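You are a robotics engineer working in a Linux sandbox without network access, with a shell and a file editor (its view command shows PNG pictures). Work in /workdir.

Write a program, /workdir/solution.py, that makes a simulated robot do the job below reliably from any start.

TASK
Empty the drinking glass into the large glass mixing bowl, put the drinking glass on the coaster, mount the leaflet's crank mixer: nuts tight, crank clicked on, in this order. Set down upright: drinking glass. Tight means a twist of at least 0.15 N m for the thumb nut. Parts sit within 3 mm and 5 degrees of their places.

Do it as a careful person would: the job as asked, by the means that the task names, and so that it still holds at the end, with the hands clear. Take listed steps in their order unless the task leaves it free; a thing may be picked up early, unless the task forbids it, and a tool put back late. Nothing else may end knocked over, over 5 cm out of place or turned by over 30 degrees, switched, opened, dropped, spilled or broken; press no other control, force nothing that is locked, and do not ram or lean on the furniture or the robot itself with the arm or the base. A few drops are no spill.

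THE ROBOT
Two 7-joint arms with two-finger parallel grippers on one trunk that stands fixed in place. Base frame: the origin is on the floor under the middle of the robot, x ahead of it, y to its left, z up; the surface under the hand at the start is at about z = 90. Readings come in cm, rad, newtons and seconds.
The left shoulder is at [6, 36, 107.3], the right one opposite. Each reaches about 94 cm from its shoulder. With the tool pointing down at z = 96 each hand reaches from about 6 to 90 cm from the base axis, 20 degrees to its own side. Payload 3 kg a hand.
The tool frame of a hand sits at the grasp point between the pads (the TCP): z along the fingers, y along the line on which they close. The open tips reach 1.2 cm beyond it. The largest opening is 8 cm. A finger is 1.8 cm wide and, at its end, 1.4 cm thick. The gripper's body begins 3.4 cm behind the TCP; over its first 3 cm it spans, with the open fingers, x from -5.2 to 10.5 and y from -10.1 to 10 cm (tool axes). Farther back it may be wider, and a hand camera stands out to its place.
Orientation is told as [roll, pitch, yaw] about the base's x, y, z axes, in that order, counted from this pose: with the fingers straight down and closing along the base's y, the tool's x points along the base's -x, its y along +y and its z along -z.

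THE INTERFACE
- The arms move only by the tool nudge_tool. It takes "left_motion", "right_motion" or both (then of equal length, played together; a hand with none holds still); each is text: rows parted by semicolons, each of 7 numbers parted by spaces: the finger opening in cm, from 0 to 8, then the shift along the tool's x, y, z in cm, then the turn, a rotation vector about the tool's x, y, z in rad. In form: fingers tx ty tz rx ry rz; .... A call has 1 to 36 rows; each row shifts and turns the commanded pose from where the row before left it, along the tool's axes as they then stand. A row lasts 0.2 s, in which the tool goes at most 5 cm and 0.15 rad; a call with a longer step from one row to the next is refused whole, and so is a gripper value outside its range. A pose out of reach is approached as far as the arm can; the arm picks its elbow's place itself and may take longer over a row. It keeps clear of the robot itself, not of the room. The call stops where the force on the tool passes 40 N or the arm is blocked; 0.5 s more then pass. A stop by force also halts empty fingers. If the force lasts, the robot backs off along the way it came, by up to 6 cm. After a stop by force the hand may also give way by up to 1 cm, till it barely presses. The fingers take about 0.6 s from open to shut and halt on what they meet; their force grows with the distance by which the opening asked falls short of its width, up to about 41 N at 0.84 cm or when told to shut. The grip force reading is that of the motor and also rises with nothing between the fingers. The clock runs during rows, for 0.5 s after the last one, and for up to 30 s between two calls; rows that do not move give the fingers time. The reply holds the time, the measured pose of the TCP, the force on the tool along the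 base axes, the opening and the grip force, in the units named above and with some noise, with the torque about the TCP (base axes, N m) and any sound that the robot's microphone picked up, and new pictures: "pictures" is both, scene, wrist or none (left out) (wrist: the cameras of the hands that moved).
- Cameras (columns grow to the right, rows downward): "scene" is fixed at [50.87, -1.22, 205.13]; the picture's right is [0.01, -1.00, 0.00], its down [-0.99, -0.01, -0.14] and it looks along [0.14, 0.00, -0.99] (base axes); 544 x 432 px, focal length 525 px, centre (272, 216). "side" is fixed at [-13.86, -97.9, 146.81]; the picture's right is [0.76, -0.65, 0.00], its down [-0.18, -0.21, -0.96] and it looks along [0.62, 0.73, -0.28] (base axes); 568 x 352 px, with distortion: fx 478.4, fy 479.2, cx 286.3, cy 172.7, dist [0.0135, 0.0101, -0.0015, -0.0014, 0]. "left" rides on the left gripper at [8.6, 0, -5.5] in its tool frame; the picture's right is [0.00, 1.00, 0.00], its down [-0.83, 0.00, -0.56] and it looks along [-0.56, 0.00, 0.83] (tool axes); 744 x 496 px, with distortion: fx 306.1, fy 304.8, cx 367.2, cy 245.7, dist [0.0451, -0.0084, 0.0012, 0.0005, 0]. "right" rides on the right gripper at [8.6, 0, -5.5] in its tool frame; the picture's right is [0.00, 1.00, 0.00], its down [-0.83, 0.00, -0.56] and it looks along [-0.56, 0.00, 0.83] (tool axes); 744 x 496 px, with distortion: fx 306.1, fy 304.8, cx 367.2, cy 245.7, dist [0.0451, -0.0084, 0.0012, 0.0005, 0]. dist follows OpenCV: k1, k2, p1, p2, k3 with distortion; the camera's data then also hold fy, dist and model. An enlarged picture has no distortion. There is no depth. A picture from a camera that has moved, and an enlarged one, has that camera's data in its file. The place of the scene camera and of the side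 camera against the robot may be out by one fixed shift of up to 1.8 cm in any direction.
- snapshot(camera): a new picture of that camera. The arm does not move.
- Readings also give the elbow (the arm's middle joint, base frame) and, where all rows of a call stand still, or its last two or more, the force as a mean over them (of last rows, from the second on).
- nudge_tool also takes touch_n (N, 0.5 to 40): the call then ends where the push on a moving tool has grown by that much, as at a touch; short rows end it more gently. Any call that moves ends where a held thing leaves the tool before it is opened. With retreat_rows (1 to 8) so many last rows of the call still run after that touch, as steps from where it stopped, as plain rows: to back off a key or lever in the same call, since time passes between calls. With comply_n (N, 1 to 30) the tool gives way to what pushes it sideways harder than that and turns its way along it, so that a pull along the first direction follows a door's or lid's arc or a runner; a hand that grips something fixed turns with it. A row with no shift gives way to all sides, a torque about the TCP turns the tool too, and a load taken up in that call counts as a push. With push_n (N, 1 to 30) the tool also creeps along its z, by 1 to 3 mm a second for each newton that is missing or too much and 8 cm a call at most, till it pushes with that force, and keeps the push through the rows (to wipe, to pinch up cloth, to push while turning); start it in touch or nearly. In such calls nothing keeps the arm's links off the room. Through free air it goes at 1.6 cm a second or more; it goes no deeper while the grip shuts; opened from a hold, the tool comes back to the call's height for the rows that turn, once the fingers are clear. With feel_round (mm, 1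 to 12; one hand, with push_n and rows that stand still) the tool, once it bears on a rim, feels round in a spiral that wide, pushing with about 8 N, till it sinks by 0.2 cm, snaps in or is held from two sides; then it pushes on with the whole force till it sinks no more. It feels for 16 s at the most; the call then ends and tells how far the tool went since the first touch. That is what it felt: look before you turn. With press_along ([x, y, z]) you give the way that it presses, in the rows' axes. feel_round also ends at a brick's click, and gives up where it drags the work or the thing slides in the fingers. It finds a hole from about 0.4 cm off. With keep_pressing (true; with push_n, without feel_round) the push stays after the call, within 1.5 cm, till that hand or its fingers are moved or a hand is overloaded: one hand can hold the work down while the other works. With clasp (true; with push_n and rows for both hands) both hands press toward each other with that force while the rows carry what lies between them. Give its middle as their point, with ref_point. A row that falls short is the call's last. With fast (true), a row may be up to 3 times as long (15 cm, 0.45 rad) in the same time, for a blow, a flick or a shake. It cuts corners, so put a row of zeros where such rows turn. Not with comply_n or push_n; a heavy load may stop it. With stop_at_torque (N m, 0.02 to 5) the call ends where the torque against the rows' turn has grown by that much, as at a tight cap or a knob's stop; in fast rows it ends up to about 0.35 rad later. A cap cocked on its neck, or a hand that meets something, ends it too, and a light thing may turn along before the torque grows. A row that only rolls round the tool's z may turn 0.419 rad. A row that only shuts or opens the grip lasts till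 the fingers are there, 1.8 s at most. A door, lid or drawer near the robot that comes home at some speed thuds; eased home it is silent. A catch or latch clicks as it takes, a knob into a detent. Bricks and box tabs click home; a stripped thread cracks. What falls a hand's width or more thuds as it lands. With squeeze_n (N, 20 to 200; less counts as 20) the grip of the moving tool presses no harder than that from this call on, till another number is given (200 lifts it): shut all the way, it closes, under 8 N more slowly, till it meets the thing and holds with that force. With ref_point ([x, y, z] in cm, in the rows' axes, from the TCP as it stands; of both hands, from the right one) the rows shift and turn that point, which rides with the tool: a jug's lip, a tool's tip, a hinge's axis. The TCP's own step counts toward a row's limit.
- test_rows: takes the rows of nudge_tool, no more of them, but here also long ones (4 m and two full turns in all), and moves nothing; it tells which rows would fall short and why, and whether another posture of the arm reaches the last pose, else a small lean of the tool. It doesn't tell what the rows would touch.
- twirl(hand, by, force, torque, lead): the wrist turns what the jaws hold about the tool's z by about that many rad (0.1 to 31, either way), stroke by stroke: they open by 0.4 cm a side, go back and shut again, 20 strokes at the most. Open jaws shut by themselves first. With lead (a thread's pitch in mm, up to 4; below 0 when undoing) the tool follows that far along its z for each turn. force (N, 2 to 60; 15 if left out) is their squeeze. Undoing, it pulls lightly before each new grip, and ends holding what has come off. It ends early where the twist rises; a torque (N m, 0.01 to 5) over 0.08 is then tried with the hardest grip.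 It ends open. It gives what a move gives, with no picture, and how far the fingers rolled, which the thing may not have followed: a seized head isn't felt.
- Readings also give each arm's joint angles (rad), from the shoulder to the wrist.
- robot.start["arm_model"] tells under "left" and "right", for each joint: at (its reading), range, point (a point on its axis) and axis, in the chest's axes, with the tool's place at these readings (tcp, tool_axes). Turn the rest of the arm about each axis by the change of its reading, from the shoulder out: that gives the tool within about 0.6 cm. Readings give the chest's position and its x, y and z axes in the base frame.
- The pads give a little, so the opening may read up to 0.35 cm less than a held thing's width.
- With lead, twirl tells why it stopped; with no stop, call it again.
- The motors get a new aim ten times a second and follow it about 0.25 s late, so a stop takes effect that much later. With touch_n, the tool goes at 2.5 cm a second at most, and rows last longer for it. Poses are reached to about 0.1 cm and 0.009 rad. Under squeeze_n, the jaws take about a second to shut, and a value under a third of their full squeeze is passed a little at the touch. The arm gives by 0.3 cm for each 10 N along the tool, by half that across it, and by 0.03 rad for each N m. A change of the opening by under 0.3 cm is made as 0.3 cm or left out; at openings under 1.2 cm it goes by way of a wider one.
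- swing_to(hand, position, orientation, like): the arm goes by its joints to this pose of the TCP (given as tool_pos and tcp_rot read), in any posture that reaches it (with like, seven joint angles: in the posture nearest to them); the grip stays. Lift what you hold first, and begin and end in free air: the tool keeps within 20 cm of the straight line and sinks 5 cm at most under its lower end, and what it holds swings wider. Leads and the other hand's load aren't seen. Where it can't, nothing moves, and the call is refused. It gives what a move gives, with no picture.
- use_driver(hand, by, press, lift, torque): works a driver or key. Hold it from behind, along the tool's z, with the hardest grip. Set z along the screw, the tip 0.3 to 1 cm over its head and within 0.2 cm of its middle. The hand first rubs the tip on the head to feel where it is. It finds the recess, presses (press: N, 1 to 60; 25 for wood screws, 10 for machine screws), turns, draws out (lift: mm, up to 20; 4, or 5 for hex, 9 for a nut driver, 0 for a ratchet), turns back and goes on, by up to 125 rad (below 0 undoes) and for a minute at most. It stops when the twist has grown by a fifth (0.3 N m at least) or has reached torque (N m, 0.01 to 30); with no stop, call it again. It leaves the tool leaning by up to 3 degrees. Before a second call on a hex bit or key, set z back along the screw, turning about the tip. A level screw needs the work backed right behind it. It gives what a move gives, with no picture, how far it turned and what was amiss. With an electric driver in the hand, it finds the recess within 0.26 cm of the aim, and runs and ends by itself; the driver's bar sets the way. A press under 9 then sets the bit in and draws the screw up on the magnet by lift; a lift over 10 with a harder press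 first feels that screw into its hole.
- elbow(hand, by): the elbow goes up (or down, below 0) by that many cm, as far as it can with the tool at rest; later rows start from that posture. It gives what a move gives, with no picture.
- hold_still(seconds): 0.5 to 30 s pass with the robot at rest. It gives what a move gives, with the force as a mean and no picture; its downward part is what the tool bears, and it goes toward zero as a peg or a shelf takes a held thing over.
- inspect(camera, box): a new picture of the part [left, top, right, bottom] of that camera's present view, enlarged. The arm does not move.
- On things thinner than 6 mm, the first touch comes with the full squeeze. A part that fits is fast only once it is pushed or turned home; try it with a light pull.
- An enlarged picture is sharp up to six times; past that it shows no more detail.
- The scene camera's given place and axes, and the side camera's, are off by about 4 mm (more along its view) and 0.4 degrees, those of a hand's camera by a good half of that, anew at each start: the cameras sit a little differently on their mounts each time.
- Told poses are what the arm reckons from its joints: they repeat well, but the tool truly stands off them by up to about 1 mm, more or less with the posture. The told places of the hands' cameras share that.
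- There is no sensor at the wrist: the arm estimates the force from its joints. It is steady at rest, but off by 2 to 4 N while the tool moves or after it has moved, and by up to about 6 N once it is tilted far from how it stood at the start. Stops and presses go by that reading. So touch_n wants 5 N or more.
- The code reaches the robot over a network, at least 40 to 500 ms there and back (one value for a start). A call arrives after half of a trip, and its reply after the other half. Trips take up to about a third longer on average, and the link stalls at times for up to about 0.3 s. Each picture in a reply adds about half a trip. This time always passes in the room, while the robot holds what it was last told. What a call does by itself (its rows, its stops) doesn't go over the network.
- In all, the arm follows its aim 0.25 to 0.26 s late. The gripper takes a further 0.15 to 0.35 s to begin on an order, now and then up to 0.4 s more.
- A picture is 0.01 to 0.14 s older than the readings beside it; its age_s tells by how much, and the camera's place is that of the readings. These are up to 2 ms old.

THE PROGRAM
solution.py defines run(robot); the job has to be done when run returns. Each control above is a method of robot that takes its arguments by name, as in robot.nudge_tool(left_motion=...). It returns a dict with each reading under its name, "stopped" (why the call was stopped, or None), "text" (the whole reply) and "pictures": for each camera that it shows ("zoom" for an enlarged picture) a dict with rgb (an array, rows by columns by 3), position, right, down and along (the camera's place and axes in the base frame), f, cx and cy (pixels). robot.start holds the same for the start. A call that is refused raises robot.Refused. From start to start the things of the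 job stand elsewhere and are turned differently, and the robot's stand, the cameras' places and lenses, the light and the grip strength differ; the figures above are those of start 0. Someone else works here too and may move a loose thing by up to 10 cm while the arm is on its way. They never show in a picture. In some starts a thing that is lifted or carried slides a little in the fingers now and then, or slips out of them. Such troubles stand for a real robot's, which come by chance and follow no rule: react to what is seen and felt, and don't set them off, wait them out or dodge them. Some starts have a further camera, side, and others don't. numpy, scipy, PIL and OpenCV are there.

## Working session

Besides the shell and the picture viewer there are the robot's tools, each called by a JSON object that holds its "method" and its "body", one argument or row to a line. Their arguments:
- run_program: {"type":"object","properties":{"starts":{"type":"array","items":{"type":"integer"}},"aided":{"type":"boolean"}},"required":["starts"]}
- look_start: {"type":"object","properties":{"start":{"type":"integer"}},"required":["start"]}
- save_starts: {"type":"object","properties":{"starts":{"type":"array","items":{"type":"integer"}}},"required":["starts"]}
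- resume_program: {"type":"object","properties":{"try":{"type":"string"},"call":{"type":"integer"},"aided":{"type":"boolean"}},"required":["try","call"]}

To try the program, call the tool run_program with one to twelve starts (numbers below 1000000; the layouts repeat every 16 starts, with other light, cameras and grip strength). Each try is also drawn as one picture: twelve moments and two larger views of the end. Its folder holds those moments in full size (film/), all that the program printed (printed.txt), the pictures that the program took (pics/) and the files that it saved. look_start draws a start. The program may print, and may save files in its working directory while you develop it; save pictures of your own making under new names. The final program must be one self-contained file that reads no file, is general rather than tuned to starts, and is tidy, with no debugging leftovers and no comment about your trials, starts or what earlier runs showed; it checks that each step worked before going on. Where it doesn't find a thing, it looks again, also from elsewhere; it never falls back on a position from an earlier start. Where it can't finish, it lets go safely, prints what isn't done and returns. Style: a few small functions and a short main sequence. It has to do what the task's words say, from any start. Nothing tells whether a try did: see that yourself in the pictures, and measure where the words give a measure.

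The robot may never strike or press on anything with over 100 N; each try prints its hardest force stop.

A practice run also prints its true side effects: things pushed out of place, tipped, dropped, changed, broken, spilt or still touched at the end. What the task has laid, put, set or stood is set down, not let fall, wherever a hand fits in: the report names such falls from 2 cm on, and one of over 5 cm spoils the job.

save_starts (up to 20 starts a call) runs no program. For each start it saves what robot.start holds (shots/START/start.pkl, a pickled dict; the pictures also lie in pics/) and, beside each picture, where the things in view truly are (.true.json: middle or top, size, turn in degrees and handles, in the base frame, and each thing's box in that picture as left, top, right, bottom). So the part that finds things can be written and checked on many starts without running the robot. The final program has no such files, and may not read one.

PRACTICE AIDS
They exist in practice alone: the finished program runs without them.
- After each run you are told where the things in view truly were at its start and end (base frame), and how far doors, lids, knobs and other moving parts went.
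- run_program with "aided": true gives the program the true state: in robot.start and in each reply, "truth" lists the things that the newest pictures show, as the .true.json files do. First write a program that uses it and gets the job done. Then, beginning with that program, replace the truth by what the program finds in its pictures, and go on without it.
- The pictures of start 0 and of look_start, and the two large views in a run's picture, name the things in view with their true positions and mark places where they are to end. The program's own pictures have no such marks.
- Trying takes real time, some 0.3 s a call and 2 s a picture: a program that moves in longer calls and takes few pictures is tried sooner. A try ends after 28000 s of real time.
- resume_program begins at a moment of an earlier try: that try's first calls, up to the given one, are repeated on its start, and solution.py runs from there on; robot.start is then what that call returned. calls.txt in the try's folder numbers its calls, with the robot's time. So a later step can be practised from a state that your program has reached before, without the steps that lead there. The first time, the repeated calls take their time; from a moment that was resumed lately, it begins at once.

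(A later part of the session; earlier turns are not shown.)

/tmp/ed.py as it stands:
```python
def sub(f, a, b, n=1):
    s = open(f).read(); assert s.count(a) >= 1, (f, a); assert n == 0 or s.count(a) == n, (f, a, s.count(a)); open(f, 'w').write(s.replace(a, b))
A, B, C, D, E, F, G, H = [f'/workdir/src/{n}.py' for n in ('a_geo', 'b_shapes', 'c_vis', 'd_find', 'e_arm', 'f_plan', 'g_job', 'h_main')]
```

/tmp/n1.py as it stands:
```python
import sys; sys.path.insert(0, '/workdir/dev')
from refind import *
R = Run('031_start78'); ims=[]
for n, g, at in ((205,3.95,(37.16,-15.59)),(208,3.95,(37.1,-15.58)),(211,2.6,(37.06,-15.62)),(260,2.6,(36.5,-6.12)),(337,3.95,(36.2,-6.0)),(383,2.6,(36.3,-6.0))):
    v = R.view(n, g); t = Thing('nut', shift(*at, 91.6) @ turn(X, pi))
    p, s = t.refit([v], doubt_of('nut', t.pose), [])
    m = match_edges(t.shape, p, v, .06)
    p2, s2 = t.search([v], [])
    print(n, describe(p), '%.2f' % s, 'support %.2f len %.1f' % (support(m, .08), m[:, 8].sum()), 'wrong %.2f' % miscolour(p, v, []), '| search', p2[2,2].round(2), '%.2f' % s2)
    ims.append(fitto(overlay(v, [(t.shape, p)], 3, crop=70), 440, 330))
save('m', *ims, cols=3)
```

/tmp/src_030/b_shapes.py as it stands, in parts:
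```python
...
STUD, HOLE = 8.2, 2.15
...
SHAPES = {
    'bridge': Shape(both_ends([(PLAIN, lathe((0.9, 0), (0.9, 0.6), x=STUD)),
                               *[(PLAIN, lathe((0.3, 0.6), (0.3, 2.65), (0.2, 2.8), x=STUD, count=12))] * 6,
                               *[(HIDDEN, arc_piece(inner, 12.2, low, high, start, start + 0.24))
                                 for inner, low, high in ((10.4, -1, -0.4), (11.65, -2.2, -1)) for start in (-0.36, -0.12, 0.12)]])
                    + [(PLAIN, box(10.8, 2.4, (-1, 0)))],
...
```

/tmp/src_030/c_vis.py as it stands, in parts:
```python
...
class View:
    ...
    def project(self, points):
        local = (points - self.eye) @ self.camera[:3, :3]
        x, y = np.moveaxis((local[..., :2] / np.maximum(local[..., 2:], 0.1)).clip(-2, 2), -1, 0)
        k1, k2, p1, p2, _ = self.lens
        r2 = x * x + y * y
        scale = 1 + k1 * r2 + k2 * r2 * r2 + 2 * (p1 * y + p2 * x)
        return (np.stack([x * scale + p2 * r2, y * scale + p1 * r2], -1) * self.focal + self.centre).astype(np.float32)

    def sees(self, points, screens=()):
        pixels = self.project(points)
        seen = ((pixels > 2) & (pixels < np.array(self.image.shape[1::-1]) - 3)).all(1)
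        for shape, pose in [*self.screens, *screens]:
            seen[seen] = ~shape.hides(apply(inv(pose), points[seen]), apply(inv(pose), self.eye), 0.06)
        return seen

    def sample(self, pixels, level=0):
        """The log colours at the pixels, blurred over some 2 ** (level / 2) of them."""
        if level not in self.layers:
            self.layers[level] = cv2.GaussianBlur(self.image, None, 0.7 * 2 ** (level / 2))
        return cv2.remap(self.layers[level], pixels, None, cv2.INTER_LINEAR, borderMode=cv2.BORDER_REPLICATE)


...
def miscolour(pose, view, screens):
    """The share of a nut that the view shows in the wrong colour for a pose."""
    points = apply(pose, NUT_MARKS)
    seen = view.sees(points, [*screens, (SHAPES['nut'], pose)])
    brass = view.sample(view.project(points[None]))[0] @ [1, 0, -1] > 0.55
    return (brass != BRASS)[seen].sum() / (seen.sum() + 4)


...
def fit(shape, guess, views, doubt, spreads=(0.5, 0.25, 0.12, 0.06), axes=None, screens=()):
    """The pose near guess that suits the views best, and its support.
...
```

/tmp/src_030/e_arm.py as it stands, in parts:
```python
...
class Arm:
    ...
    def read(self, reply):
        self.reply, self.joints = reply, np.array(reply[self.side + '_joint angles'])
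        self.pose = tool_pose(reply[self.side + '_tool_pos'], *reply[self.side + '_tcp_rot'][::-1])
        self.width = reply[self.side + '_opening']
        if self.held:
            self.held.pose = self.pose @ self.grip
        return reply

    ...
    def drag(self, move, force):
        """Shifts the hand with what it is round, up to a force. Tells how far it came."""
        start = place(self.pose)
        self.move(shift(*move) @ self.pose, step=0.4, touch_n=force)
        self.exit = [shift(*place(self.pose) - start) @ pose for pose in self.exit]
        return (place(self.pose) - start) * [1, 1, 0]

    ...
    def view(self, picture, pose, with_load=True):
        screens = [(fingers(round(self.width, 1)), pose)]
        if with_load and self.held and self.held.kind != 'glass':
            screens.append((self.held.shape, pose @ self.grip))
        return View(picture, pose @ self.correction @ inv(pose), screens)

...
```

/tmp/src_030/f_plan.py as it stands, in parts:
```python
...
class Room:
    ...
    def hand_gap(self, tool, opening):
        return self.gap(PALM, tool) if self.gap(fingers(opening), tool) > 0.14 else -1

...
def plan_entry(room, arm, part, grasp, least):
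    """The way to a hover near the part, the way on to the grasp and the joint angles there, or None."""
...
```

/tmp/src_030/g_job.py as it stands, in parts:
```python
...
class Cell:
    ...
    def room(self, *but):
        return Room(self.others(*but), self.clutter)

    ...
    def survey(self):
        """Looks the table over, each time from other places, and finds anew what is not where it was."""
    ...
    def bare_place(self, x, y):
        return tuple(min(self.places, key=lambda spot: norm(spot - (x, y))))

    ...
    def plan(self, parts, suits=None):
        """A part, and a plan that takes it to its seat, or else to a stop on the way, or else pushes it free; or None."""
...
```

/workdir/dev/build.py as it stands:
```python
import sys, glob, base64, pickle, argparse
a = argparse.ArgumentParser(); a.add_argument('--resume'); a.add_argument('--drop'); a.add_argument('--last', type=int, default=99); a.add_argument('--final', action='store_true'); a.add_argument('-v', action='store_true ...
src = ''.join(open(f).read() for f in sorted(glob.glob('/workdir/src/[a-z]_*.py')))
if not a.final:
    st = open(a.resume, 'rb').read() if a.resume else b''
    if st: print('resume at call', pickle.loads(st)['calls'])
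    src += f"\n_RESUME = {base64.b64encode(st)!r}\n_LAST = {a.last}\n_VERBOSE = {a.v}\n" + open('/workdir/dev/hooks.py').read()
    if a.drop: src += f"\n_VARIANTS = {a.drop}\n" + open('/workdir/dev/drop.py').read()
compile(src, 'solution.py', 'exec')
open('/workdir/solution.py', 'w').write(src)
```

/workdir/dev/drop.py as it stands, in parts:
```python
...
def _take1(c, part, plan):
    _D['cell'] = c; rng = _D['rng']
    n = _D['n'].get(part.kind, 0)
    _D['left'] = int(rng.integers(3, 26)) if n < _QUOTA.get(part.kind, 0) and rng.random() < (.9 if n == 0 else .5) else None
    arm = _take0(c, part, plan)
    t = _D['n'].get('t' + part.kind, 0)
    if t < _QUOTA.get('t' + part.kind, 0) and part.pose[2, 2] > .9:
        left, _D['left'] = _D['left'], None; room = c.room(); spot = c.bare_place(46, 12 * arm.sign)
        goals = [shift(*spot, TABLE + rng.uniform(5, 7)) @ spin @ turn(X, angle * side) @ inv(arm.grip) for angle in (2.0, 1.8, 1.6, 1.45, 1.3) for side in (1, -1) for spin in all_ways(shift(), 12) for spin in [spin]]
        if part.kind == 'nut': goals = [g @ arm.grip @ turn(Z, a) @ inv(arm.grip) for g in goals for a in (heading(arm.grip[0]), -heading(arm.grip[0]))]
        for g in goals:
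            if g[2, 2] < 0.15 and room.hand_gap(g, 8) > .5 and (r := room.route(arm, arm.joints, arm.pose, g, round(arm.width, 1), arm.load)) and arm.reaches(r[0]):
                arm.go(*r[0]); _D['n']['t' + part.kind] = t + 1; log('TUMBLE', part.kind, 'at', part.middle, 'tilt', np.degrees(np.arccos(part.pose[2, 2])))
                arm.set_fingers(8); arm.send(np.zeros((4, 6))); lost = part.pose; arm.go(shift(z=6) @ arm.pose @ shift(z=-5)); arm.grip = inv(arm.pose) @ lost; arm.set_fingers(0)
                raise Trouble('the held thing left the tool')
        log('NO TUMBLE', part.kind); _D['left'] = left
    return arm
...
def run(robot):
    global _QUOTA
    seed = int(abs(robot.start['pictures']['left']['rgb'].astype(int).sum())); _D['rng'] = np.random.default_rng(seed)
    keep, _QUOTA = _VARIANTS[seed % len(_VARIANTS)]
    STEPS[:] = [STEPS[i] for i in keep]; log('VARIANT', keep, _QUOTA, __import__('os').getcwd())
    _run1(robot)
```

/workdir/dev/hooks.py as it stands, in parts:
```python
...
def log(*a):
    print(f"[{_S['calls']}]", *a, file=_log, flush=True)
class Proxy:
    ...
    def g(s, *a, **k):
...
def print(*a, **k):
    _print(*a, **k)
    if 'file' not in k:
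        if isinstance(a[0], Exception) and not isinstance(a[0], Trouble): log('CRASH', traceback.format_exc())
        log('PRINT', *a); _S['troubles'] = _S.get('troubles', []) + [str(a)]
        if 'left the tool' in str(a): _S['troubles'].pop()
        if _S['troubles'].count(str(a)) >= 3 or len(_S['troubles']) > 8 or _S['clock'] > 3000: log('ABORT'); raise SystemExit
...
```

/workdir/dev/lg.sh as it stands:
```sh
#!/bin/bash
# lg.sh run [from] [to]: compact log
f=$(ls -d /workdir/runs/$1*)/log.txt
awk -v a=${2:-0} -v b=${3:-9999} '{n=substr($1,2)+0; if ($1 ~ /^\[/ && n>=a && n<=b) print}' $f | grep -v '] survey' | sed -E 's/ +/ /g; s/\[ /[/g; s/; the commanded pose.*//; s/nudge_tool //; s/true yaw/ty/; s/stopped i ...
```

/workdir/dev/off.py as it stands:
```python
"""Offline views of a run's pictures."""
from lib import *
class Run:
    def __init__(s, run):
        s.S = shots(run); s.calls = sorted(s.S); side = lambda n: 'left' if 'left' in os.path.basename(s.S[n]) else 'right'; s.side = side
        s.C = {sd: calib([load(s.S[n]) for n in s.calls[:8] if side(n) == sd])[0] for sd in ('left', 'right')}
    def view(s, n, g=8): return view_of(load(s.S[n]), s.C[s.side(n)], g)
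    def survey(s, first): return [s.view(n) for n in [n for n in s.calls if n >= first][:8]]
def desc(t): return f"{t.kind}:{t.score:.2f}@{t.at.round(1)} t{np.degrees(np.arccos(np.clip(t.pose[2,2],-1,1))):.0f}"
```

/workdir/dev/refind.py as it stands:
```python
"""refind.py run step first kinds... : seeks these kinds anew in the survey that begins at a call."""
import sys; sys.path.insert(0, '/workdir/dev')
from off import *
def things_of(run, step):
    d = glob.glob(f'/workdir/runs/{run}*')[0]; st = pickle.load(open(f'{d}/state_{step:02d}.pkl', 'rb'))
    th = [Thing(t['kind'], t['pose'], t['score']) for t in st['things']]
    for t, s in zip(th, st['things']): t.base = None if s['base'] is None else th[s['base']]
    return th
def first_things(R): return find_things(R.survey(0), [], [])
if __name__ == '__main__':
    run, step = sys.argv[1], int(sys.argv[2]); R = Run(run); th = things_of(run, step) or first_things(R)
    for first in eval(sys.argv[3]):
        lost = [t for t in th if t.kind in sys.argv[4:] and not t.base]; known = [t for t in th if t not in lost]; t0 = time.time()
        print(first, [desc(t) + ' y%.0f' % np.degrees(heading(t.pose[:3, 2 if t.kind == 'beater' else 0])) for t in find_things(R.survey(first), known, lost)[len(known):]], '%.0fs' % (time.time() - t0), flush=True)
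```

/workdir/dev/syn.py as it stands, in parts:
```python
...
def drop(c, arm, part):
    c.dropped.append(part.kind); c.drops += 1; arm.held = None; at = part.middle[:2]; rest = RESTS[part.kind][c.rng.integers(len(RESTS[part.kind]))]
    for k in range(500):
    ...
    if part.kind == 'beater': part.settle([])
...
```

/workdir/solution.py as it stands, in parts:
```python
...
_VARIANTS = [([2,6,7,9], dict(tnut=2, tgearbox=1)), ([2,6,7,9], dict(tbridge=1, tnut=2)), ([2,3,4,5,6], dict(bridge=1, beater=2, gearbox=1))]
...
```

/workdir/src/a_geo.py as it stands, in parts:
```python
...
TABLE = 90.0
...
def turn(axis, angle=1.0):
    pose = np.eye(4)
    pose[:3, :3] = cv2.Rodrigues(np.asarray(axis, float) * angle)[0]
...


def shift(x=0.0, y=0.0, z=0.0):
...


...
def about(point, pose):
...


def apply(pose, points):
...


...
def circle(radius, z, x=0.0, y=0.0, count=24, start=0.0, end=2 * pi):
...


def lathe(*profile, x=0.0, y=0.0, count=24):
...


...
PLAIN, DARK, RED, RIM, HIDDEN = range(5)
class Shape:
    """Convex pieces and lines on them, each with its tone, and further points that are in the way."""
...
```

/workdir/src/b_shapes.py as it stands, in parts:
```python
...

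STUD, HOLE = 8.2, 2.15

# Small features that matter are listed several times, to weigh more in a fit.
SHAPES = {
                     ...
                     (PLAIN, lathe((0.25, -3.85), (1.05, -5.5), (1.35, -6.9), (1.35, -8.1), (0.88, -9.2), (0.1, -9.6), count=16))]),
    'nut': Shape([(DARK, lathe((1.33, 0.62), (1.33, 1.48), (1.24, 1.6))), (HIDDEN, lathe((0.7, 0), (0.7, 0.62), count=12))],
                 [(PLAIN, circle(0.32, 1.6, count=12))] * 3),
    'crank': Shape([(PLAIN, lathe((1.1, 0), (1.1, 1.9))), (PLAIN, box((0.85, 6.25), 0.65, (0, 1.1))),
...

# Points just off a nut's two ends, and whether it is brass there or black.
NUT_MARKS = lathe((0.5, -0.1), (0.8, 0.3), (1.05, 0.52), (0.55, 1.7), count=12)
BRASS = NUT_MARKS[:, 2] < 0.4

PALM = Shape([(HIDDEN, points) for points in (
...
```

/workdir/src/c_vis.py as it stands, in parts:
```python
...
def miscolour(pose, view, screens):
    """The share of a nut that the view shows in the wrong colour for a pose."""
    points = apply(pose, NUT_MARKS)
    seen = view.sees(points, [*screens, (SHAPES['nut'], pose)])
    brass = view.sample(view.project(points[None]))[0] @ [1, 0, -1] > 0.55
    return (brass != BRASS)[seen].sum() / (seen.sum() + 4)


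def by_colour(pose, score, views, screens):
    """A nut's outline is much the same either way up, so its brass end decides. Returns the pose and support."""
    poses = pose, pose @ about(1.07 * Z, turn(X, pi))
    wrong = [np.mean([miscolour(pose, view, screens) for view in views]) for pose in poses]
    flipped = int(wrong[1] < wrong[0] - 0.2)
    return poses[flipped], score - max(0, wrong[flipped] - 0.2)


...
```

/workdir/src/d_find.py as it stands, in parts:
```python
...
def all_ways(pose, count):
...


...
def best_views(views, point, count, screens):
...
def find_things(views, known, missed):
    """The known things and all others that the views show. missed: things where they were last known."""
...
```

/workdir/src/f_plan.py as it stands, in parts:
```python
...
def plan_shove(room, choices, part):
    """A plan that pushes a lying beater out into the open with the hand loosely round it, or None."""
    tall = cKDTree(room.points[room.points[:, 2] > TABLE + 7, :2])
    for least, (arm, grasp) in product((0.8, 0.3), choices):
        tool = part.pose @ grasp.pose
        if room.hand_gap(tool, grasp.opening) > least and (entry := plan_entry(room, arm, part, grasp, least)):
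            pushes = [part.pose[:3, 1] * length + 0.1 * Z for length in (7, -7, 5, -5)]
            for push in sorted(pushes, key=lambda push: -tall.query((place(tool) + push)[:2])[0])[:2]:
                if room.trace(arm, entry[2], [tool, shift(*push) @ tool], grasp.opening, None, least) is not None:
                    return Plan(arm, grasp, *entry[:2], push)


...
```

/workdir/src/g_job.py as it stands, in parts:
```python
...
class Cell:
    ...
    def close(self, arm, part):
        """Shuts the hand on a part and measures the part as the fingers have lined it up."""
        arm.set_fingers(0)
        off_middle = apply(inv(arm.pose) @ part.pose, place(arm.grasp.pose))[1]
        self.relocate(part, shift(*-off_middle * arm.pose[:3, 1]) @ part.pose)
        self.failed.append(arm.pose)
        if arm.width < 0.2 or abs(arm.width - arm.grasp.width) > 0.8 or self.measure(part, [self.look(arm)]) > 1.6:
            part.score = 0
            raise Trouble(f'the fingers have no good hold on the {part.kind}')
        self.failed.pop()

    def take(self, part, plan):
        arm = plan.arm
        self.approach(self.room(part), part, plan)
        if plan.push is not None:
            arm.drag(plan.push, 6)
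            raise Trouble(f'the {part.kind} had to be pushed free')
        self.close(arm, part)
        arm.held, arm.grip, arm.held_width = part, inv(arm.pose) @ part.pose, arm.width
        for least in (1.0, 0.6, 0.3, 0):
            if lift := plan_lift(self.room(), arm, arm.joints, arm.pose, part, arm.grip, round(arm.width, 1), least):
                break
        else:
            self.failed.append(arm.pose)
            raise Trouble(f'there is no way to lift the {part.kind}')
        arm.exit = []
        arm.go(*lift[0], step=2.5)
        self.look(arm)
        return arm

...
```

```bash
cd /workdir; python - <<'E'
exec(open('/tmp/ed.py').read())
sub(B,"""STUD, HOLE = 8.2, 2.15
""","""STUD, HOLE = 8.2, 2.15
KNOB, COLLAR = (DARK, lathe((1.33, 0.62), (1.33, 1.48), (1.24, 1.6))), (HIDDEN, lathe((0.7, 0), (0.7, 0.62), count=12))
""")
sub(B,"""Shape([(DARK, lathe((1.33, 0.62), (1.33, 1.48), (1.24, 1.6))), (HIDDEN, lathe((0.7, 0), (0.7, 0.62), count=12))],
                 [(PLAIN, circle(0.32, 1.6, count=12))] * 3),""","""Shape([KNOB, COLLAR], [(PLAIN, circle(0.32, 1.6, count=12))] * 3),""")
sub(B,"""# Points just off a nut's two ends, and whether it is brass there or black.
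NUT_MARKS = lathe((0.5, -0.1), (0.8, 0.3), (1.05, 0.52), (0.55, 1.7), count=12)
BRASS = NUT_MARKS[:, 2] < 0.4
""","""# Points within a nut's brass collar and within its black knob, each with the piece that may hide them.
NUT_MARKS = [(True, lathe((0.5, 0.1), (0.5, 0.35), count=12), Shape([KNOB])),
             (False, lathe((1.05, 0.85), (0.55, 1.45), count=12), Shape([COLLAR]))]
""")
sub(C,"""    points = apply(pose, NUT_MARKS)
    seen = view.sees(points, [*screens, (SHAPES['nut'], pose)])
    brass = view.sample(view.project(points[None]))[0] @ [1, 0, -1] > 0.55
    return (brass != BRASS)[seen].sum() / (seen.sum() + 4)
""","""    wrong = []
    for brass, marks, other in NUT_MARKS:
        points = apply(pose, marks)
        shown = view.sample(view.project(points[None]))[0] @ [1, 0, -1] > 0.55
        wrong += list((shown != brass)[view.sees(points, [*screens, (other, pose)])])
    return sum(wrong) / (len(wrong) + 1)
""")
E
sed -i "s/'| search', p2/'flip %.2f' % miscolour(p @ about(1.07 * Z, turn(X, pi)), v, []), '| search', p2/" /tmp/n1.py; OMP_NUM_THREADS=1 python /tmp/n1.py
```

```text
205 [ 37.09 -15.64  91.6 ] yaw 0.0 z [ 0.001 -0.003 -1.   ] 0.63 support 0.63 len 9.5 wrong 0.00 flip 0.32 | search -1.0 0.63
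208 [ 37.06 -15.65  91.63] yaw 0.0 z [ 0.005 -0.009 -1.   ] 0.58 support 0.58 len 8.6 wrong 0.11 flip 0.34 | search -1.0 0.58
211 [ 37.03 -15.64  91.63] yaw 0.0 z [ 0.002 -0.011 -1.   ] 0.47 support 0.46 len 6.1 wrong 0.11 flip 0.32 | search -1.0 0.47
260 [36.55 -6.16 91.62] yaw 0.0 z [-0.002  0.012 -1.   ] 0.42 support 0.42 len 6.1 wrong 0.00 flip 0.26 | search -1.0 0.42
337 [36.39 -6.03 91.65] yaw 0.0 z [-0.009  0.002 -1.   ] 0.57 support 0.57 len 9.4 wrong 0.20 flip 0.28 | search -1.0 0.57
383 [36.31 -5.96 91.67] yaw -0.0 z [ 0.007  0.022 -1.   ] 0.44 support 0.44 len 6.1 wrong 0.04 flip 0.31 | search -1.0 0.44
```

```bash
cd /workdir; cat > /tmp/n2.py <<'E'
import sys, re; sys.path.insert(0, '/workdir/dev')
from refind import *
W = []
for run in ['031_start78','030_start66','030_start68','031_start72','031_start74','031_start77','031_start79','027_start33','027_start34','027_start35','027_start36','027_start37','027_start38','027_start39','027_start40']:
    R = Run(run); out = []
    for l in open(f'/workdir/runs/{run}/log.txt'):
        m = re.match(r'\[(\d+)\]\s+(meas|held) nut .* at \[([^\]]*)\] yaw \S+ tilt (\S+)', l)
        if not m or int(m[1]) not in R.S: continue
        at, tilt = np.array(m[3].split(), float), float(m[4])
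        if run == '031_start78' and int(m[1]) > 200: tilt = 180; at[2] = 90.8
        elif tilt > 8: continue
        v = R.view(int(m[1]), 2.6 if m[2] == 'held' else 3.6); g = shift(*at) @ turn(X, radians(tilt)) @ shift(z=-.8)
        p = fit(SHAPES['nut'], g, [v], [.1,.1,.1,.01,.01,.01])[0]
        if p[2,2] * g[2,2] < 0: p = g; print('FLIPPED', run, m[1])
        out.append((miscolour(p, v, []), miscolour(p @ about(1.07 * Z, turn(X, pi)), v, []), tilt > 90))
    o = np.array(out)
    for k in (0, 1):
        if (o[:, 2] == k).any(): q = o[o[:, 2] == k]; print(run, k, len(q), 'true mean %.2f max %.2f' % (q[:,0].mean(), q[:,0].max()), 'flip-true mean %.2f min %.2f' % ((q[:,1]-q[:,0]).mean(), (q[:,1]-q[:,0]).min()), flush=True)
E
OMP_NUM_THREADS=1 python /tmp/n2.py
```

```text
031_start78 0 8 true mean 0.00 max 0.00 flip-true mean 0.56 min 0.55
031_start78 1 10 true mean 0.04 max 0.13 flip-true mean 0.24 min 0.09
030_start66 0 33 true mean 0.00 max 0.00 flip-true mean 0.56 min 0.49
030_start68 0 20 true mean 0.00 max 0.00 flip-true mean 0.56 min 0.53
031_start72 0 17 true mean 0.00 max 0.00 flip-true mean 0.56 min 0.56
031_start74 0 18 true mean 0.00 max 0.00 flip-true mean 0.56 min 0.56
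031_start77 0 18 true mean 0.00 max 0.00 flip-true mean 0.56 min 0.55
031_start79 0 22 true mean 0.00 max 0.00 flip-true mean 0.56 min 0.53
027_start33 0 22 true mean 0.00 max 0.00 flip-true mean 0.56 min 0.55
027_start34 0 26 true mean 0.00 max 0.00 flip-true mean 0.56 min 0.49
027_start35 0 21 true mean 0.00 max 0.00 flip-true mean 0.56 min 0.49
027_start36 0 31 true mean 0.00 max 0.00 flip-true mean 0.56 min 0.51
027_start37 0 22 true mean 0.00 max 0.00 flip-true mean 0.56 min 0.47
027_start38 0 21 true mean 0.00 max 0.00 flip-true mean 0.57 min 0.56
027_start39 0 22 true mean 0.00 max 0.00 flip-true mean 0.56 min 0.55
027_start40 0 21 true mean 0.00 max 0.00 flip-true mean 0.56 min 0.49
```

```bash
cd /workdir; python - <<'E'
exec(open('/tmp/ed.py').read())
sub(C,"wrong[0] - 0.2)","wrong[0] - 0.1)")
sub(C,"wrong[flipped] - 0.2)","wrong[flipped] - 0.1)")
E
cat > /tmp/n3.py <<'E'
import sys; sys.path.insert(0, '/workdir/dev')
from refind import *
run='031_start78'; R = Run(run); th = things_of(run, 2)
for first in eval(sys.argv[1]):
    lost=[t for t in th if t.kind=='nut']; known=[t for t in th if t not in lost]; V=R.survey(first)
    new=find_things(V,known,lost)[len(known):]
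    print(first,[desc(t)+' w%.2f'%np.mean([miscolour(t.pose,v,[]) for v in best_views(V,t.at,5,[])]) for t in new],flush=True)
E
export OMP_NUM_THREADS=1; python /tmp/n3.py "(0,113,165,212)" > /tmp/o0.txt 2>&1 & python /tmp/n3.py "(261,291,338)"; wait; cat /tmp/o0.txt; grep -l "nut" runs/028*/printed.txt; grep -n "^\[1[1-4][0-9]\] survey\|^\[2[0-9]*\] survey" runs/031_start78/log.txt | sed 's/side bowl.*glass:/ /' | cut -c1-200
```

```text
261 ['nut:0.51@[ 37.  -15.3  91.6] t180 w0.04', 'nut:0.40@[36.4 -5.8 91.6] t180 w0.01']
291 ['nut:0.73@[36.4 -6.  91.6] t180 w0.01', 'nut:0.70@[ 37.1 -15.5  91.6] t180 w0.00']
338 ['nut:0.72@[36.4 -6.  91.6] t180 w0.00', 'nut:0.70@[ 37.1 -15.5  91.6] t180 w0.00']
0 ['nut:0.78@[ 56.5 -21.3  90.8] t0 w0.00', 'nut:0.76@[ 50.  -17.5  90.8] t0 w0.00']
113 ['nut:0.79@[ 56.5 -21.3  90.8] t0 w0.00', 'nut:0.52@[ 37.1 -15.4  91.6] t180 w0.04']
165 ['nut:0.71@[36.4 -6.  91.6] t180 w0.01', 'nut:0.70@[ 37.1 -15.5  91.6] t180 w0.01']
212 ['nut:0.72@[36.4 -6.  91.6] t180 w0.00', 'nut:0.69@[ 37.1 -15.5  91.6] t180 w0.00']
runs/028_start41/printed.txt
runs/028_start46/printed.txt
runs/028_start48/printed.txt
runs/028_start51/printed.txt
runs/028_start52/printed.txt
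3:[28] survey  0.55@[ 77. -13.] nut:0.75@[ 50. -18.] nut:0.74@[ 57. -21.] beater:0.65@[69. 25.] beater:0.63@[76. 25.] crank:0.55@[ 61. -16.]
55:[143] survey  0.55@[ 77. -13.] nut:0.74@[ 57. -21.] beater:0.65@[69. 25.] beater:0.63@[76. 25.] crank:0.55@[ 61. -16.] nut:0.37@[ 38. -16.]
77:[241] survey  0.55@[ 77. -13.] beater:0.65@[69. 25.] beater:0.63@[76. 25.] nut:0.70@[36. -6.] crank:0.53@[ 61. -16.]
87:[290] survey  0.55@[ 77. -13.] beater:0.65@[69. 25.] beater:0.63@[76. 25.] crank:0.53@[ 61. -16.]
```

```bash
cd /workdir; W=175 dev/lg.sh 031_start67 | sed -n '/^.300. /,$p' | grep -v "^.[0-9]*. survey" | cut -c1-175 | head -70; grep "survey" runs/031_start67/log.txt | tail -4 | sed 's/side bowl.*glass:/ /' | cut -c1-200
```

```text
[300] left {} [58.16, -4.22, 117.7] F [-1.3, -0.2, -1.1] op 0.0 ['heard: thud', 'r 29: the held thing left the tool
[300] TROUBLE in go the left arm fell short: r 29: the held thing left the tool
[300] PRINT the left arm fell short: r 29: the held thing left the tool
[300] LETGO
[334] planned in 1 s
[334] approach beater right w 0.5 use 1 [58.69 -0.17 92.29] lean 11 yaw 24 None
[337] meas beater [0.59, 0.59, 0.54, 0.47, 0.47, 0.59, 0.59, 0.35, 0.35] n1 moved 0.30 at [57.98 -0.61 91.52] yaw 23.8 tilt 85.8 ERR [0.18 0.09 -0.08] ty -77.0 tilt 86
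[340] meas beater [0.62] n2 moved 0.06 at [57.98 -0.61 91.54] yaw 23.8 tilt 86.1 ERR [0.18 0.09 -0.06] ty -77.0 tilt 86
[341] at [58.92 -0.19 92.29] lean 11 yaw 24 q [0.52 0.38 0.08 2.02 -0.12 0.56 0.27]
[343] meas beater [0.63] n1 moved 0.22 at [58.14 -0.52 91.5 ] yaw 23.9 tilt 85.6 ERR [0.34 0.18 -0.1 ] ty -77.0 tilt 86
[343] closed 0.45 41.6
[345] held beater [0.66, 0.65, 0.65] 0.66 slid 0.01 w 0.48 at [58.1 -0.54 98.16] yaw 23.9 tilt 85.6 ERR [0.3 0.16 -0.14] ty -77.0 tilt 86
[349] lower beater on table [51.4 8.65 92.52] lean 12 yaw 60
[351] held beater [0.56, 0.63, 0.64] 0.64 slid 0.08 w 0.48 at [51.02 7.98 93.75] yaw 59.0 tilt 84.5 ERR [0.22 0.38 -0.15] ty -44.0 tilt 86
[356] held beater [0.59, 0.6, 0.62] 0.62 slid 0.01 w 0.48 at [51.04 7.99 91.42] yaw 60.2 tilt 85.1 ERR [0.14 0.39 -0.18] ty -43.0 tilt 86
[356] lowered True off [0.07 0.05 -0.34] dist 0.36 q [0.52 0.39 0.26 2.03 -0.07 0.55 -0.24]
[359] meas beater [0.66] n1 moved 0.32 at [50.87 7.82 91.51] yaw 60.0 tilt 85.3 ERR [0.07 0.12 -0.09] ty -43.0 tilt 86
[359] put done
[362] planned in 0 s
[362] approach beater left w 1.4 use 2 [53.64 12.75 92.42] lean 25 yaw -127 None
[365] meas beater [0.51, 0.5, 0.48, 0.5, 0.53, 0.54, 0.53, 0.46, 0.44] n1 moved 0.20 at [50.98 7.77 91.66] yaw 59.9 tilt 86.2 ERR [0.18 0.07 0.06] ty -43.0 tilt 86
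[368] meas beater [0.68] n2 moved 0.34 at [50.88 7.56 91.45] yaw 59.9 tilt 85.8 ERR [0.08 -0.14 -0.15] ty -43.0 tilt 86
[369] at [53.71 12.55 92.19] lean 26 yaw -127 q [1.27 0.22 -0.88 2.34 0.99 0.69 -2.54]
[371] meas beater [0.77] n1 moved 0.14 at [50.89 7.58 91.52] yaw 59.9 tilt 86.1 ERR [-0.01 -0.12 -0.08] ty -44.0 tilt 86
[371] closed 1.26 42.0
[373] held beater [0.77, 0.76, 0.77] 0.77 slid 0.02 w 1.26 at [50.83 7.55 98.07] yaw 60.5 tilt 86.0 ERR [0.03 -0.15 -0.13] ty -44.0 tilt 86
[375] lower beater on bridge [74.73 2.75 103.3 ] lean 66 yaw -164
[377] held beater [0.7, 0.73, 0.73] 0.73 slid 0.07 w 1.26 at [75.06 2.75 108.03] yaw 30.1 tilt 0.2 ERR [0.06 0.05 -0.27] ty -134.0 tilt 1
[377] meas bridge [0.63] n1 moved 0.18 at [74.96 4.88 101.65] yaw 90.6 tilt 0.0 ERR [0.16 -0.02 -0.05] ty -89.0 tilt 0
[383] held beater [0.72, 0.73, 0.74] 0.74 slid 0.01 w 1.26 at [74.99 2.77 99.9 ] yaw 30.6 tilt 0.4 ERR [0.09 0.07 -0.2 ] ty -134.0 tilt 1
[383] meas bridge [0.74] n1 moved 0.08 at [74.95 4.91 101.65] yaw 90.6 tilt 0.0 ERR [0.15 0.01 -0.05] ty -89.0 tilt 0
[388] held beater [0.71, 0.71, 0.71] 0.71 slid 0.00 w 1.26 at [75.09 2.74 97.32] yaw 30.4 tilt 0.2 ERR [0.09 0.04 -0.18] ty -134.0 tilt 1
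[388] lowered True off [0.11 -0.03 -0.23] dist 0.26 q [0.91 0.55 -0.46 1.7 -1.46 0.55 -1.09]
[391] meas beater [0.74] n1 moved 0.08 at [74.97 2.72 97.55] yaw 30.6 tilt 0.4 ERR [-0.03 -0.08 0.05] ty -134.0 tilt 0
[391] put done
[391] ==== step 2 mount beater 2 clock 743.2 real 924
[393] planned in 14 s
[393] approach beater left w 1.8 use 1 [65.04 -0.49 93.82] lean 35 yaw -152 [-6.35 -2.94 0.1 ]
[396] meas beater [0.45, 0.38, 0.31, 0.32, 0.42, 0.42, 0.35, 0.24, 0.3] n1 moved 0.55 at [65.28 2.8 91.79] yaw -64.9 tilt 86.3 ERR [0.38 0. 0.19] ty -154.0 tilt 86
[400] meas beater [0.4, 0.41, 0.4, 0.4, 0.42, 0.35, 0.31, 0.31, 0.29] n2 moved 0.46 at [65.49 2.83 91.77] yaw -65.1 tilt 86.0 ERR [0.59 0.03 0.17] ty -154.0 tilt 86
[401] at [65.36 -0.59 93.81] lean 36 yaw -156 q [1.12 0.55 -0.57 1.9 -0.51 0.42 -1.65]
[402] dragged [-6.35 -2.94 0.1 ] [-6.32 -2.93 0. ] w 3.16 [-2.2, -0.9, -2.0]
[402] TROUBLE in take the beater had to be pushed free [0.4, 0.41, 0.4, 0.4, 0.42, 0.35, 0.31, 0.31, 0.29]
[402] PRINT the beater had to be pushed free
[402] LETGO
[422] swing left
[437] planned in 11 s
[437] approach beater left w 1.8 use 1 [65.1 -0.56 93.69] lean 35 yaw -153 [-6.36 -2.92 0.1 ]
[440] meas beater [0.39, 0.34, 0.28, 0.22, 0.37, 0.3, 0.34, 0.33, 0.3] n1 moved 0.52 at [65.31 2.82 91.7 ] yaw -65.3 tilt 87.2 ERR [0.41 0.02 0.1 ] ty -154.0 tilt 86
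[444] meas beater [0.42, 0.4, 0.4, 0.42, 0.36, 0.35, 0.35, 0.33, 0.3] n2 moved 0.38 at [65.46 2.82 91.63] yaw -65.9 tilt 86.4 ERR [0.56 0.02 0.03] ty -154.0 tilt 86
[445] at [65.33 -0.63 93.71] lean 36 yaw -156 q [0.47 0.49 0.14 1.84 -1.02 0.63 -1.37]
[446] dragged [-6.36 -2.92 0.1 ] [-6.3 -2.83 0. ] w 3.16 [-1.0, 0.0, -3.6]
[446] TROUBLE in take the beater had to be pushed free [0.42, 0.4, 0.4, 0.42, 0.36, 0.35, 0.35, 0.33, 0.3]
[446] PRINT the beater had to be pushed free
[446] LETGO
[478] planned in 10 s
[478] approach beater left w 1.8 use 1 [65.19 -0.7 93.5 ] lean 42 yaw -156 [-6.53 -2.51 0.08]
[481] meas beater [0.47, 0.33, 0.35, 0.46, 0.43, 0.35, 0.29, 0.36, 0.26] n1 moved 0.61 at [65.19 2.68 91.5 ] yaw -66.5 tilt 84.8 ERR [0.29 -0.12 -0.1 ] ty -154.0 tilt 86
[485] meas beater [0.47, 0.39, 0.47, 0.47, 0.4, 0.41, 0.34, 0.25, 0.3] n2 moved 0.04 at [65.19 2.68 91.48] yaw -66.5 tilt 84.6 ERR [0.29 -0.12 -0.12] ty -154.0 tilt 86
[486] at [65. -0.77 93.46] lean 43 yaw -152 q [0.76 0.49 -0.16 1.87 -1.08 0.58 -1.19]
[487] dragged [-6.53 -2.51 0.08] [-6.51 -2.6 0. ] w 3.22 [-1.1, -0.5, -2.2]
[487] TROUBLE in take the beater had to be pushed free [0.47, 0.39, 0.47, 0.47, 0.4, 0.41, 0.34, 0.25, 0.3]
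[487] PRINT the beater had to be pushed free
[487] ABORT
[487] end clock 982.4 real 1105
[282] survey  0.44@[ 79. -12.] nut:0.70@[ 59. -23.] nut:0.65@[ 58. -16.] crank:0.58@[ 65. -15.] beater:0.44@[62. -2.] bridge:0.47@[75.  5.] gearbox:0.50@[66. 26.] beater:0.41@[51. -7.]
[328] survey  0.44@[ 79. -12.] nut:0.70@[ 59. -23.] nut:0.65@[ 58. -16.] crank:0.58@[ 65. -15.] bridge:0.47@[75.  5.] gearbox:0.50@[66. 26.] beater:0.44@[61.  1.] beater:0.41@[66. -1.]
[435] survey  0.44@[ 79. -12.] nut:0.70@[ 59. -23.] nut:0.65@[ 58. -16.] crank:0.58@[ 65. -15.] bridge:0.47@[75.  5.] gearbox:0.50@[66. 26.] beater:0.44@[75.  3.] beater:0.40@[67. -1.]
[476] survey  0.44@[ 79. -12.] nut:0.70@[ 59. -23.] nut:0.65@[ 58. -16.] crank:0.58@[ 65. -15.] bridge:0.47@[75.  5.] gearbox:0.50@[66. 26.] beater:0.44@[75.  3.] beater:0.40@[67. -1.]
```

```bash
cd /workdir; python - <<'E'
exec(open('/tmp/ed.py').read())
sub(F,"""        if room.hand_gap(tool, grasp.opening) > least and (entry := plan_entry(room, arm, part, grasp, least)):
            pushes""","""        astride = abs(grasp.pose[1, 1]) > 0.55
        if astride and room.hand_gap(tool, grasp.opening) > least and (entry := plan_entry(room, arm, part, grasp, least)):
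            pushes""")
sub(G,"""            arm.drag(plan.push, 6)
""","""            self.failed.append(arm.pose)
            arm.drag(plan.push, 6)
""")
s=open('/workdir/dev/drop.py').read()
s=s.replace("goals = [shift(*spot, TABLE + rng.uniform(5, 7)) @ spin @ turn(X, angle * side) @ inv(arm.grip) for angle in (2.0, 1.8, 1.6, 1.45, 1.3) for side in (1, -1) for spin in all_ways(shift(), 12) for spin in [spin]]",
"goals = [shift(*spot, TABLE + z) @ spin @ turn(X, angle * side) @ inv(arm.grip) for z in ((6, 9, 12) if part.kind == 'nut' else (12, 15)) for angle in (1.6, 1.45, 1.3) for spot in (c.bare_place(50, 0), c.bare_place(50, 20 * arm.sign)) for side in (1, -1) for spin in all_ways(shift(), 12)]")
s=s.replace("keep, _QUOTA = _VARIANTS[seed % len(_VARIANTS)]","keep, _QUOTA = _VARIANTS[int(__import__('os').getcwd().split('start')[-1]) % len(_VARIANTS)]")
open('/workdir/dev/drop.py','w').write(s)
E
grep -n "goals\|_VARIANTS" dev/drop.py | cut -c1-120; sed -n '/^\[1[2-9][0-9]\]/p' runs/031_start75/log.txt | grep -v survey | sed -n '1,40p' | cut -c1-200 | grep -B12 -A1 "no way to lift" | head -30
```

```text
13:        goals = [shift(*spot, TABLE + z) @ spin @ turn(X, angle * side) @ inv(arm.grip) for z in ((6, 9, 12) if part.
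14:        if part.kind == 'nut': goals = [g @ arm.grip @ turn(Z, a) @ inv(arm.grip) for g in goals for a in (heading(ar
15:        for g in goals:
45:    keep, _QUOTA = _VARIANTS[int(__import__('os').getcwd().split('start')[-1]) % len(_VARIANTS)]
[183]   held beater [0.64, 0.64, 0.64] 0.64 slid 0.01 w 1.29 at [70.11  1.99 97.43] yaw 0.5 tilt 0.2 ERR [ 0.11 -0.01 -0.07] true yaw -93.0 tilt 1
[183]   lowered True off [ 0.02 -0.02 -0.12] dist 0.13 q [ 0.85  0.65 -0.52  1.3   0.32  1.26  0.34]
[186]   meas beater [0.7] n1 moved 0.30 at [69.92  1.98 97.49] yaw 0.1 tilt 1.0 ERR [-0.08 -0.02 -0.01] true yaw -93.0 tilt 0
[186] put done
[186] ==== step 2 mount beater 2 clock 333.0 real 566
[190] planned in 1 s
[190] approach beater left w 3.7 use 1 [88.66 26.81 92.52] lean 26 yaw -70 None
[193]   meas beater [0.63] n1 moved 0.22 at [87.63 30.19 92.  ] yaw 109.8 tilt 92.3 ERR [ 0.03 -0.21 -0.  ] true yaw 22.0 tilt 93
[196]   meas beater [0.64] n2 moved 0.09 at [87.65 30.17 91.97] yaw 109.9 tilt 91.8 ERR [ 0.05 -0.23 -0.03] true yaw 22.0 tilt 93
[197]   at [88.82 26.78 92.54] lean 26 yaw -71 q [ 2.79 -1.35 -2.06  0.72 -0.65  1.19 -1.06]
[199]   meas beater [0.55, 0.56, 0.49, 0.5, 0.52, 0.47, 0.49, 0.49, 0.49] n1 moved 0.16 at [87.64 30.1  92.05] yaw 109.7 tilt 92.5 ERR [ 0.04 -0.3   0.05] true yaw 22.0 tilt 93
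[199]   closed 3.59 39.7
[199] TROUBLE in take there is no way to lift the beater [0.55, 0.56, 0.49, 0.5, 0.52, 0.47, 0.49, 0.49, 0.49]
[199] PRINT there is no way to lift the beater
[199] LETGO
```

```bash
cd /workdir; python dev/build.py --drop "[([2,6,7,9], dict(tnut=2)), ([2,6], dict(tbridge=1, tgearbox=1)), ([2,3,4,5], dict(beater=3)), ([2,6,7,12,13], dict(tnut=1, tcrank=1))]"
```

```text
(no output)
```

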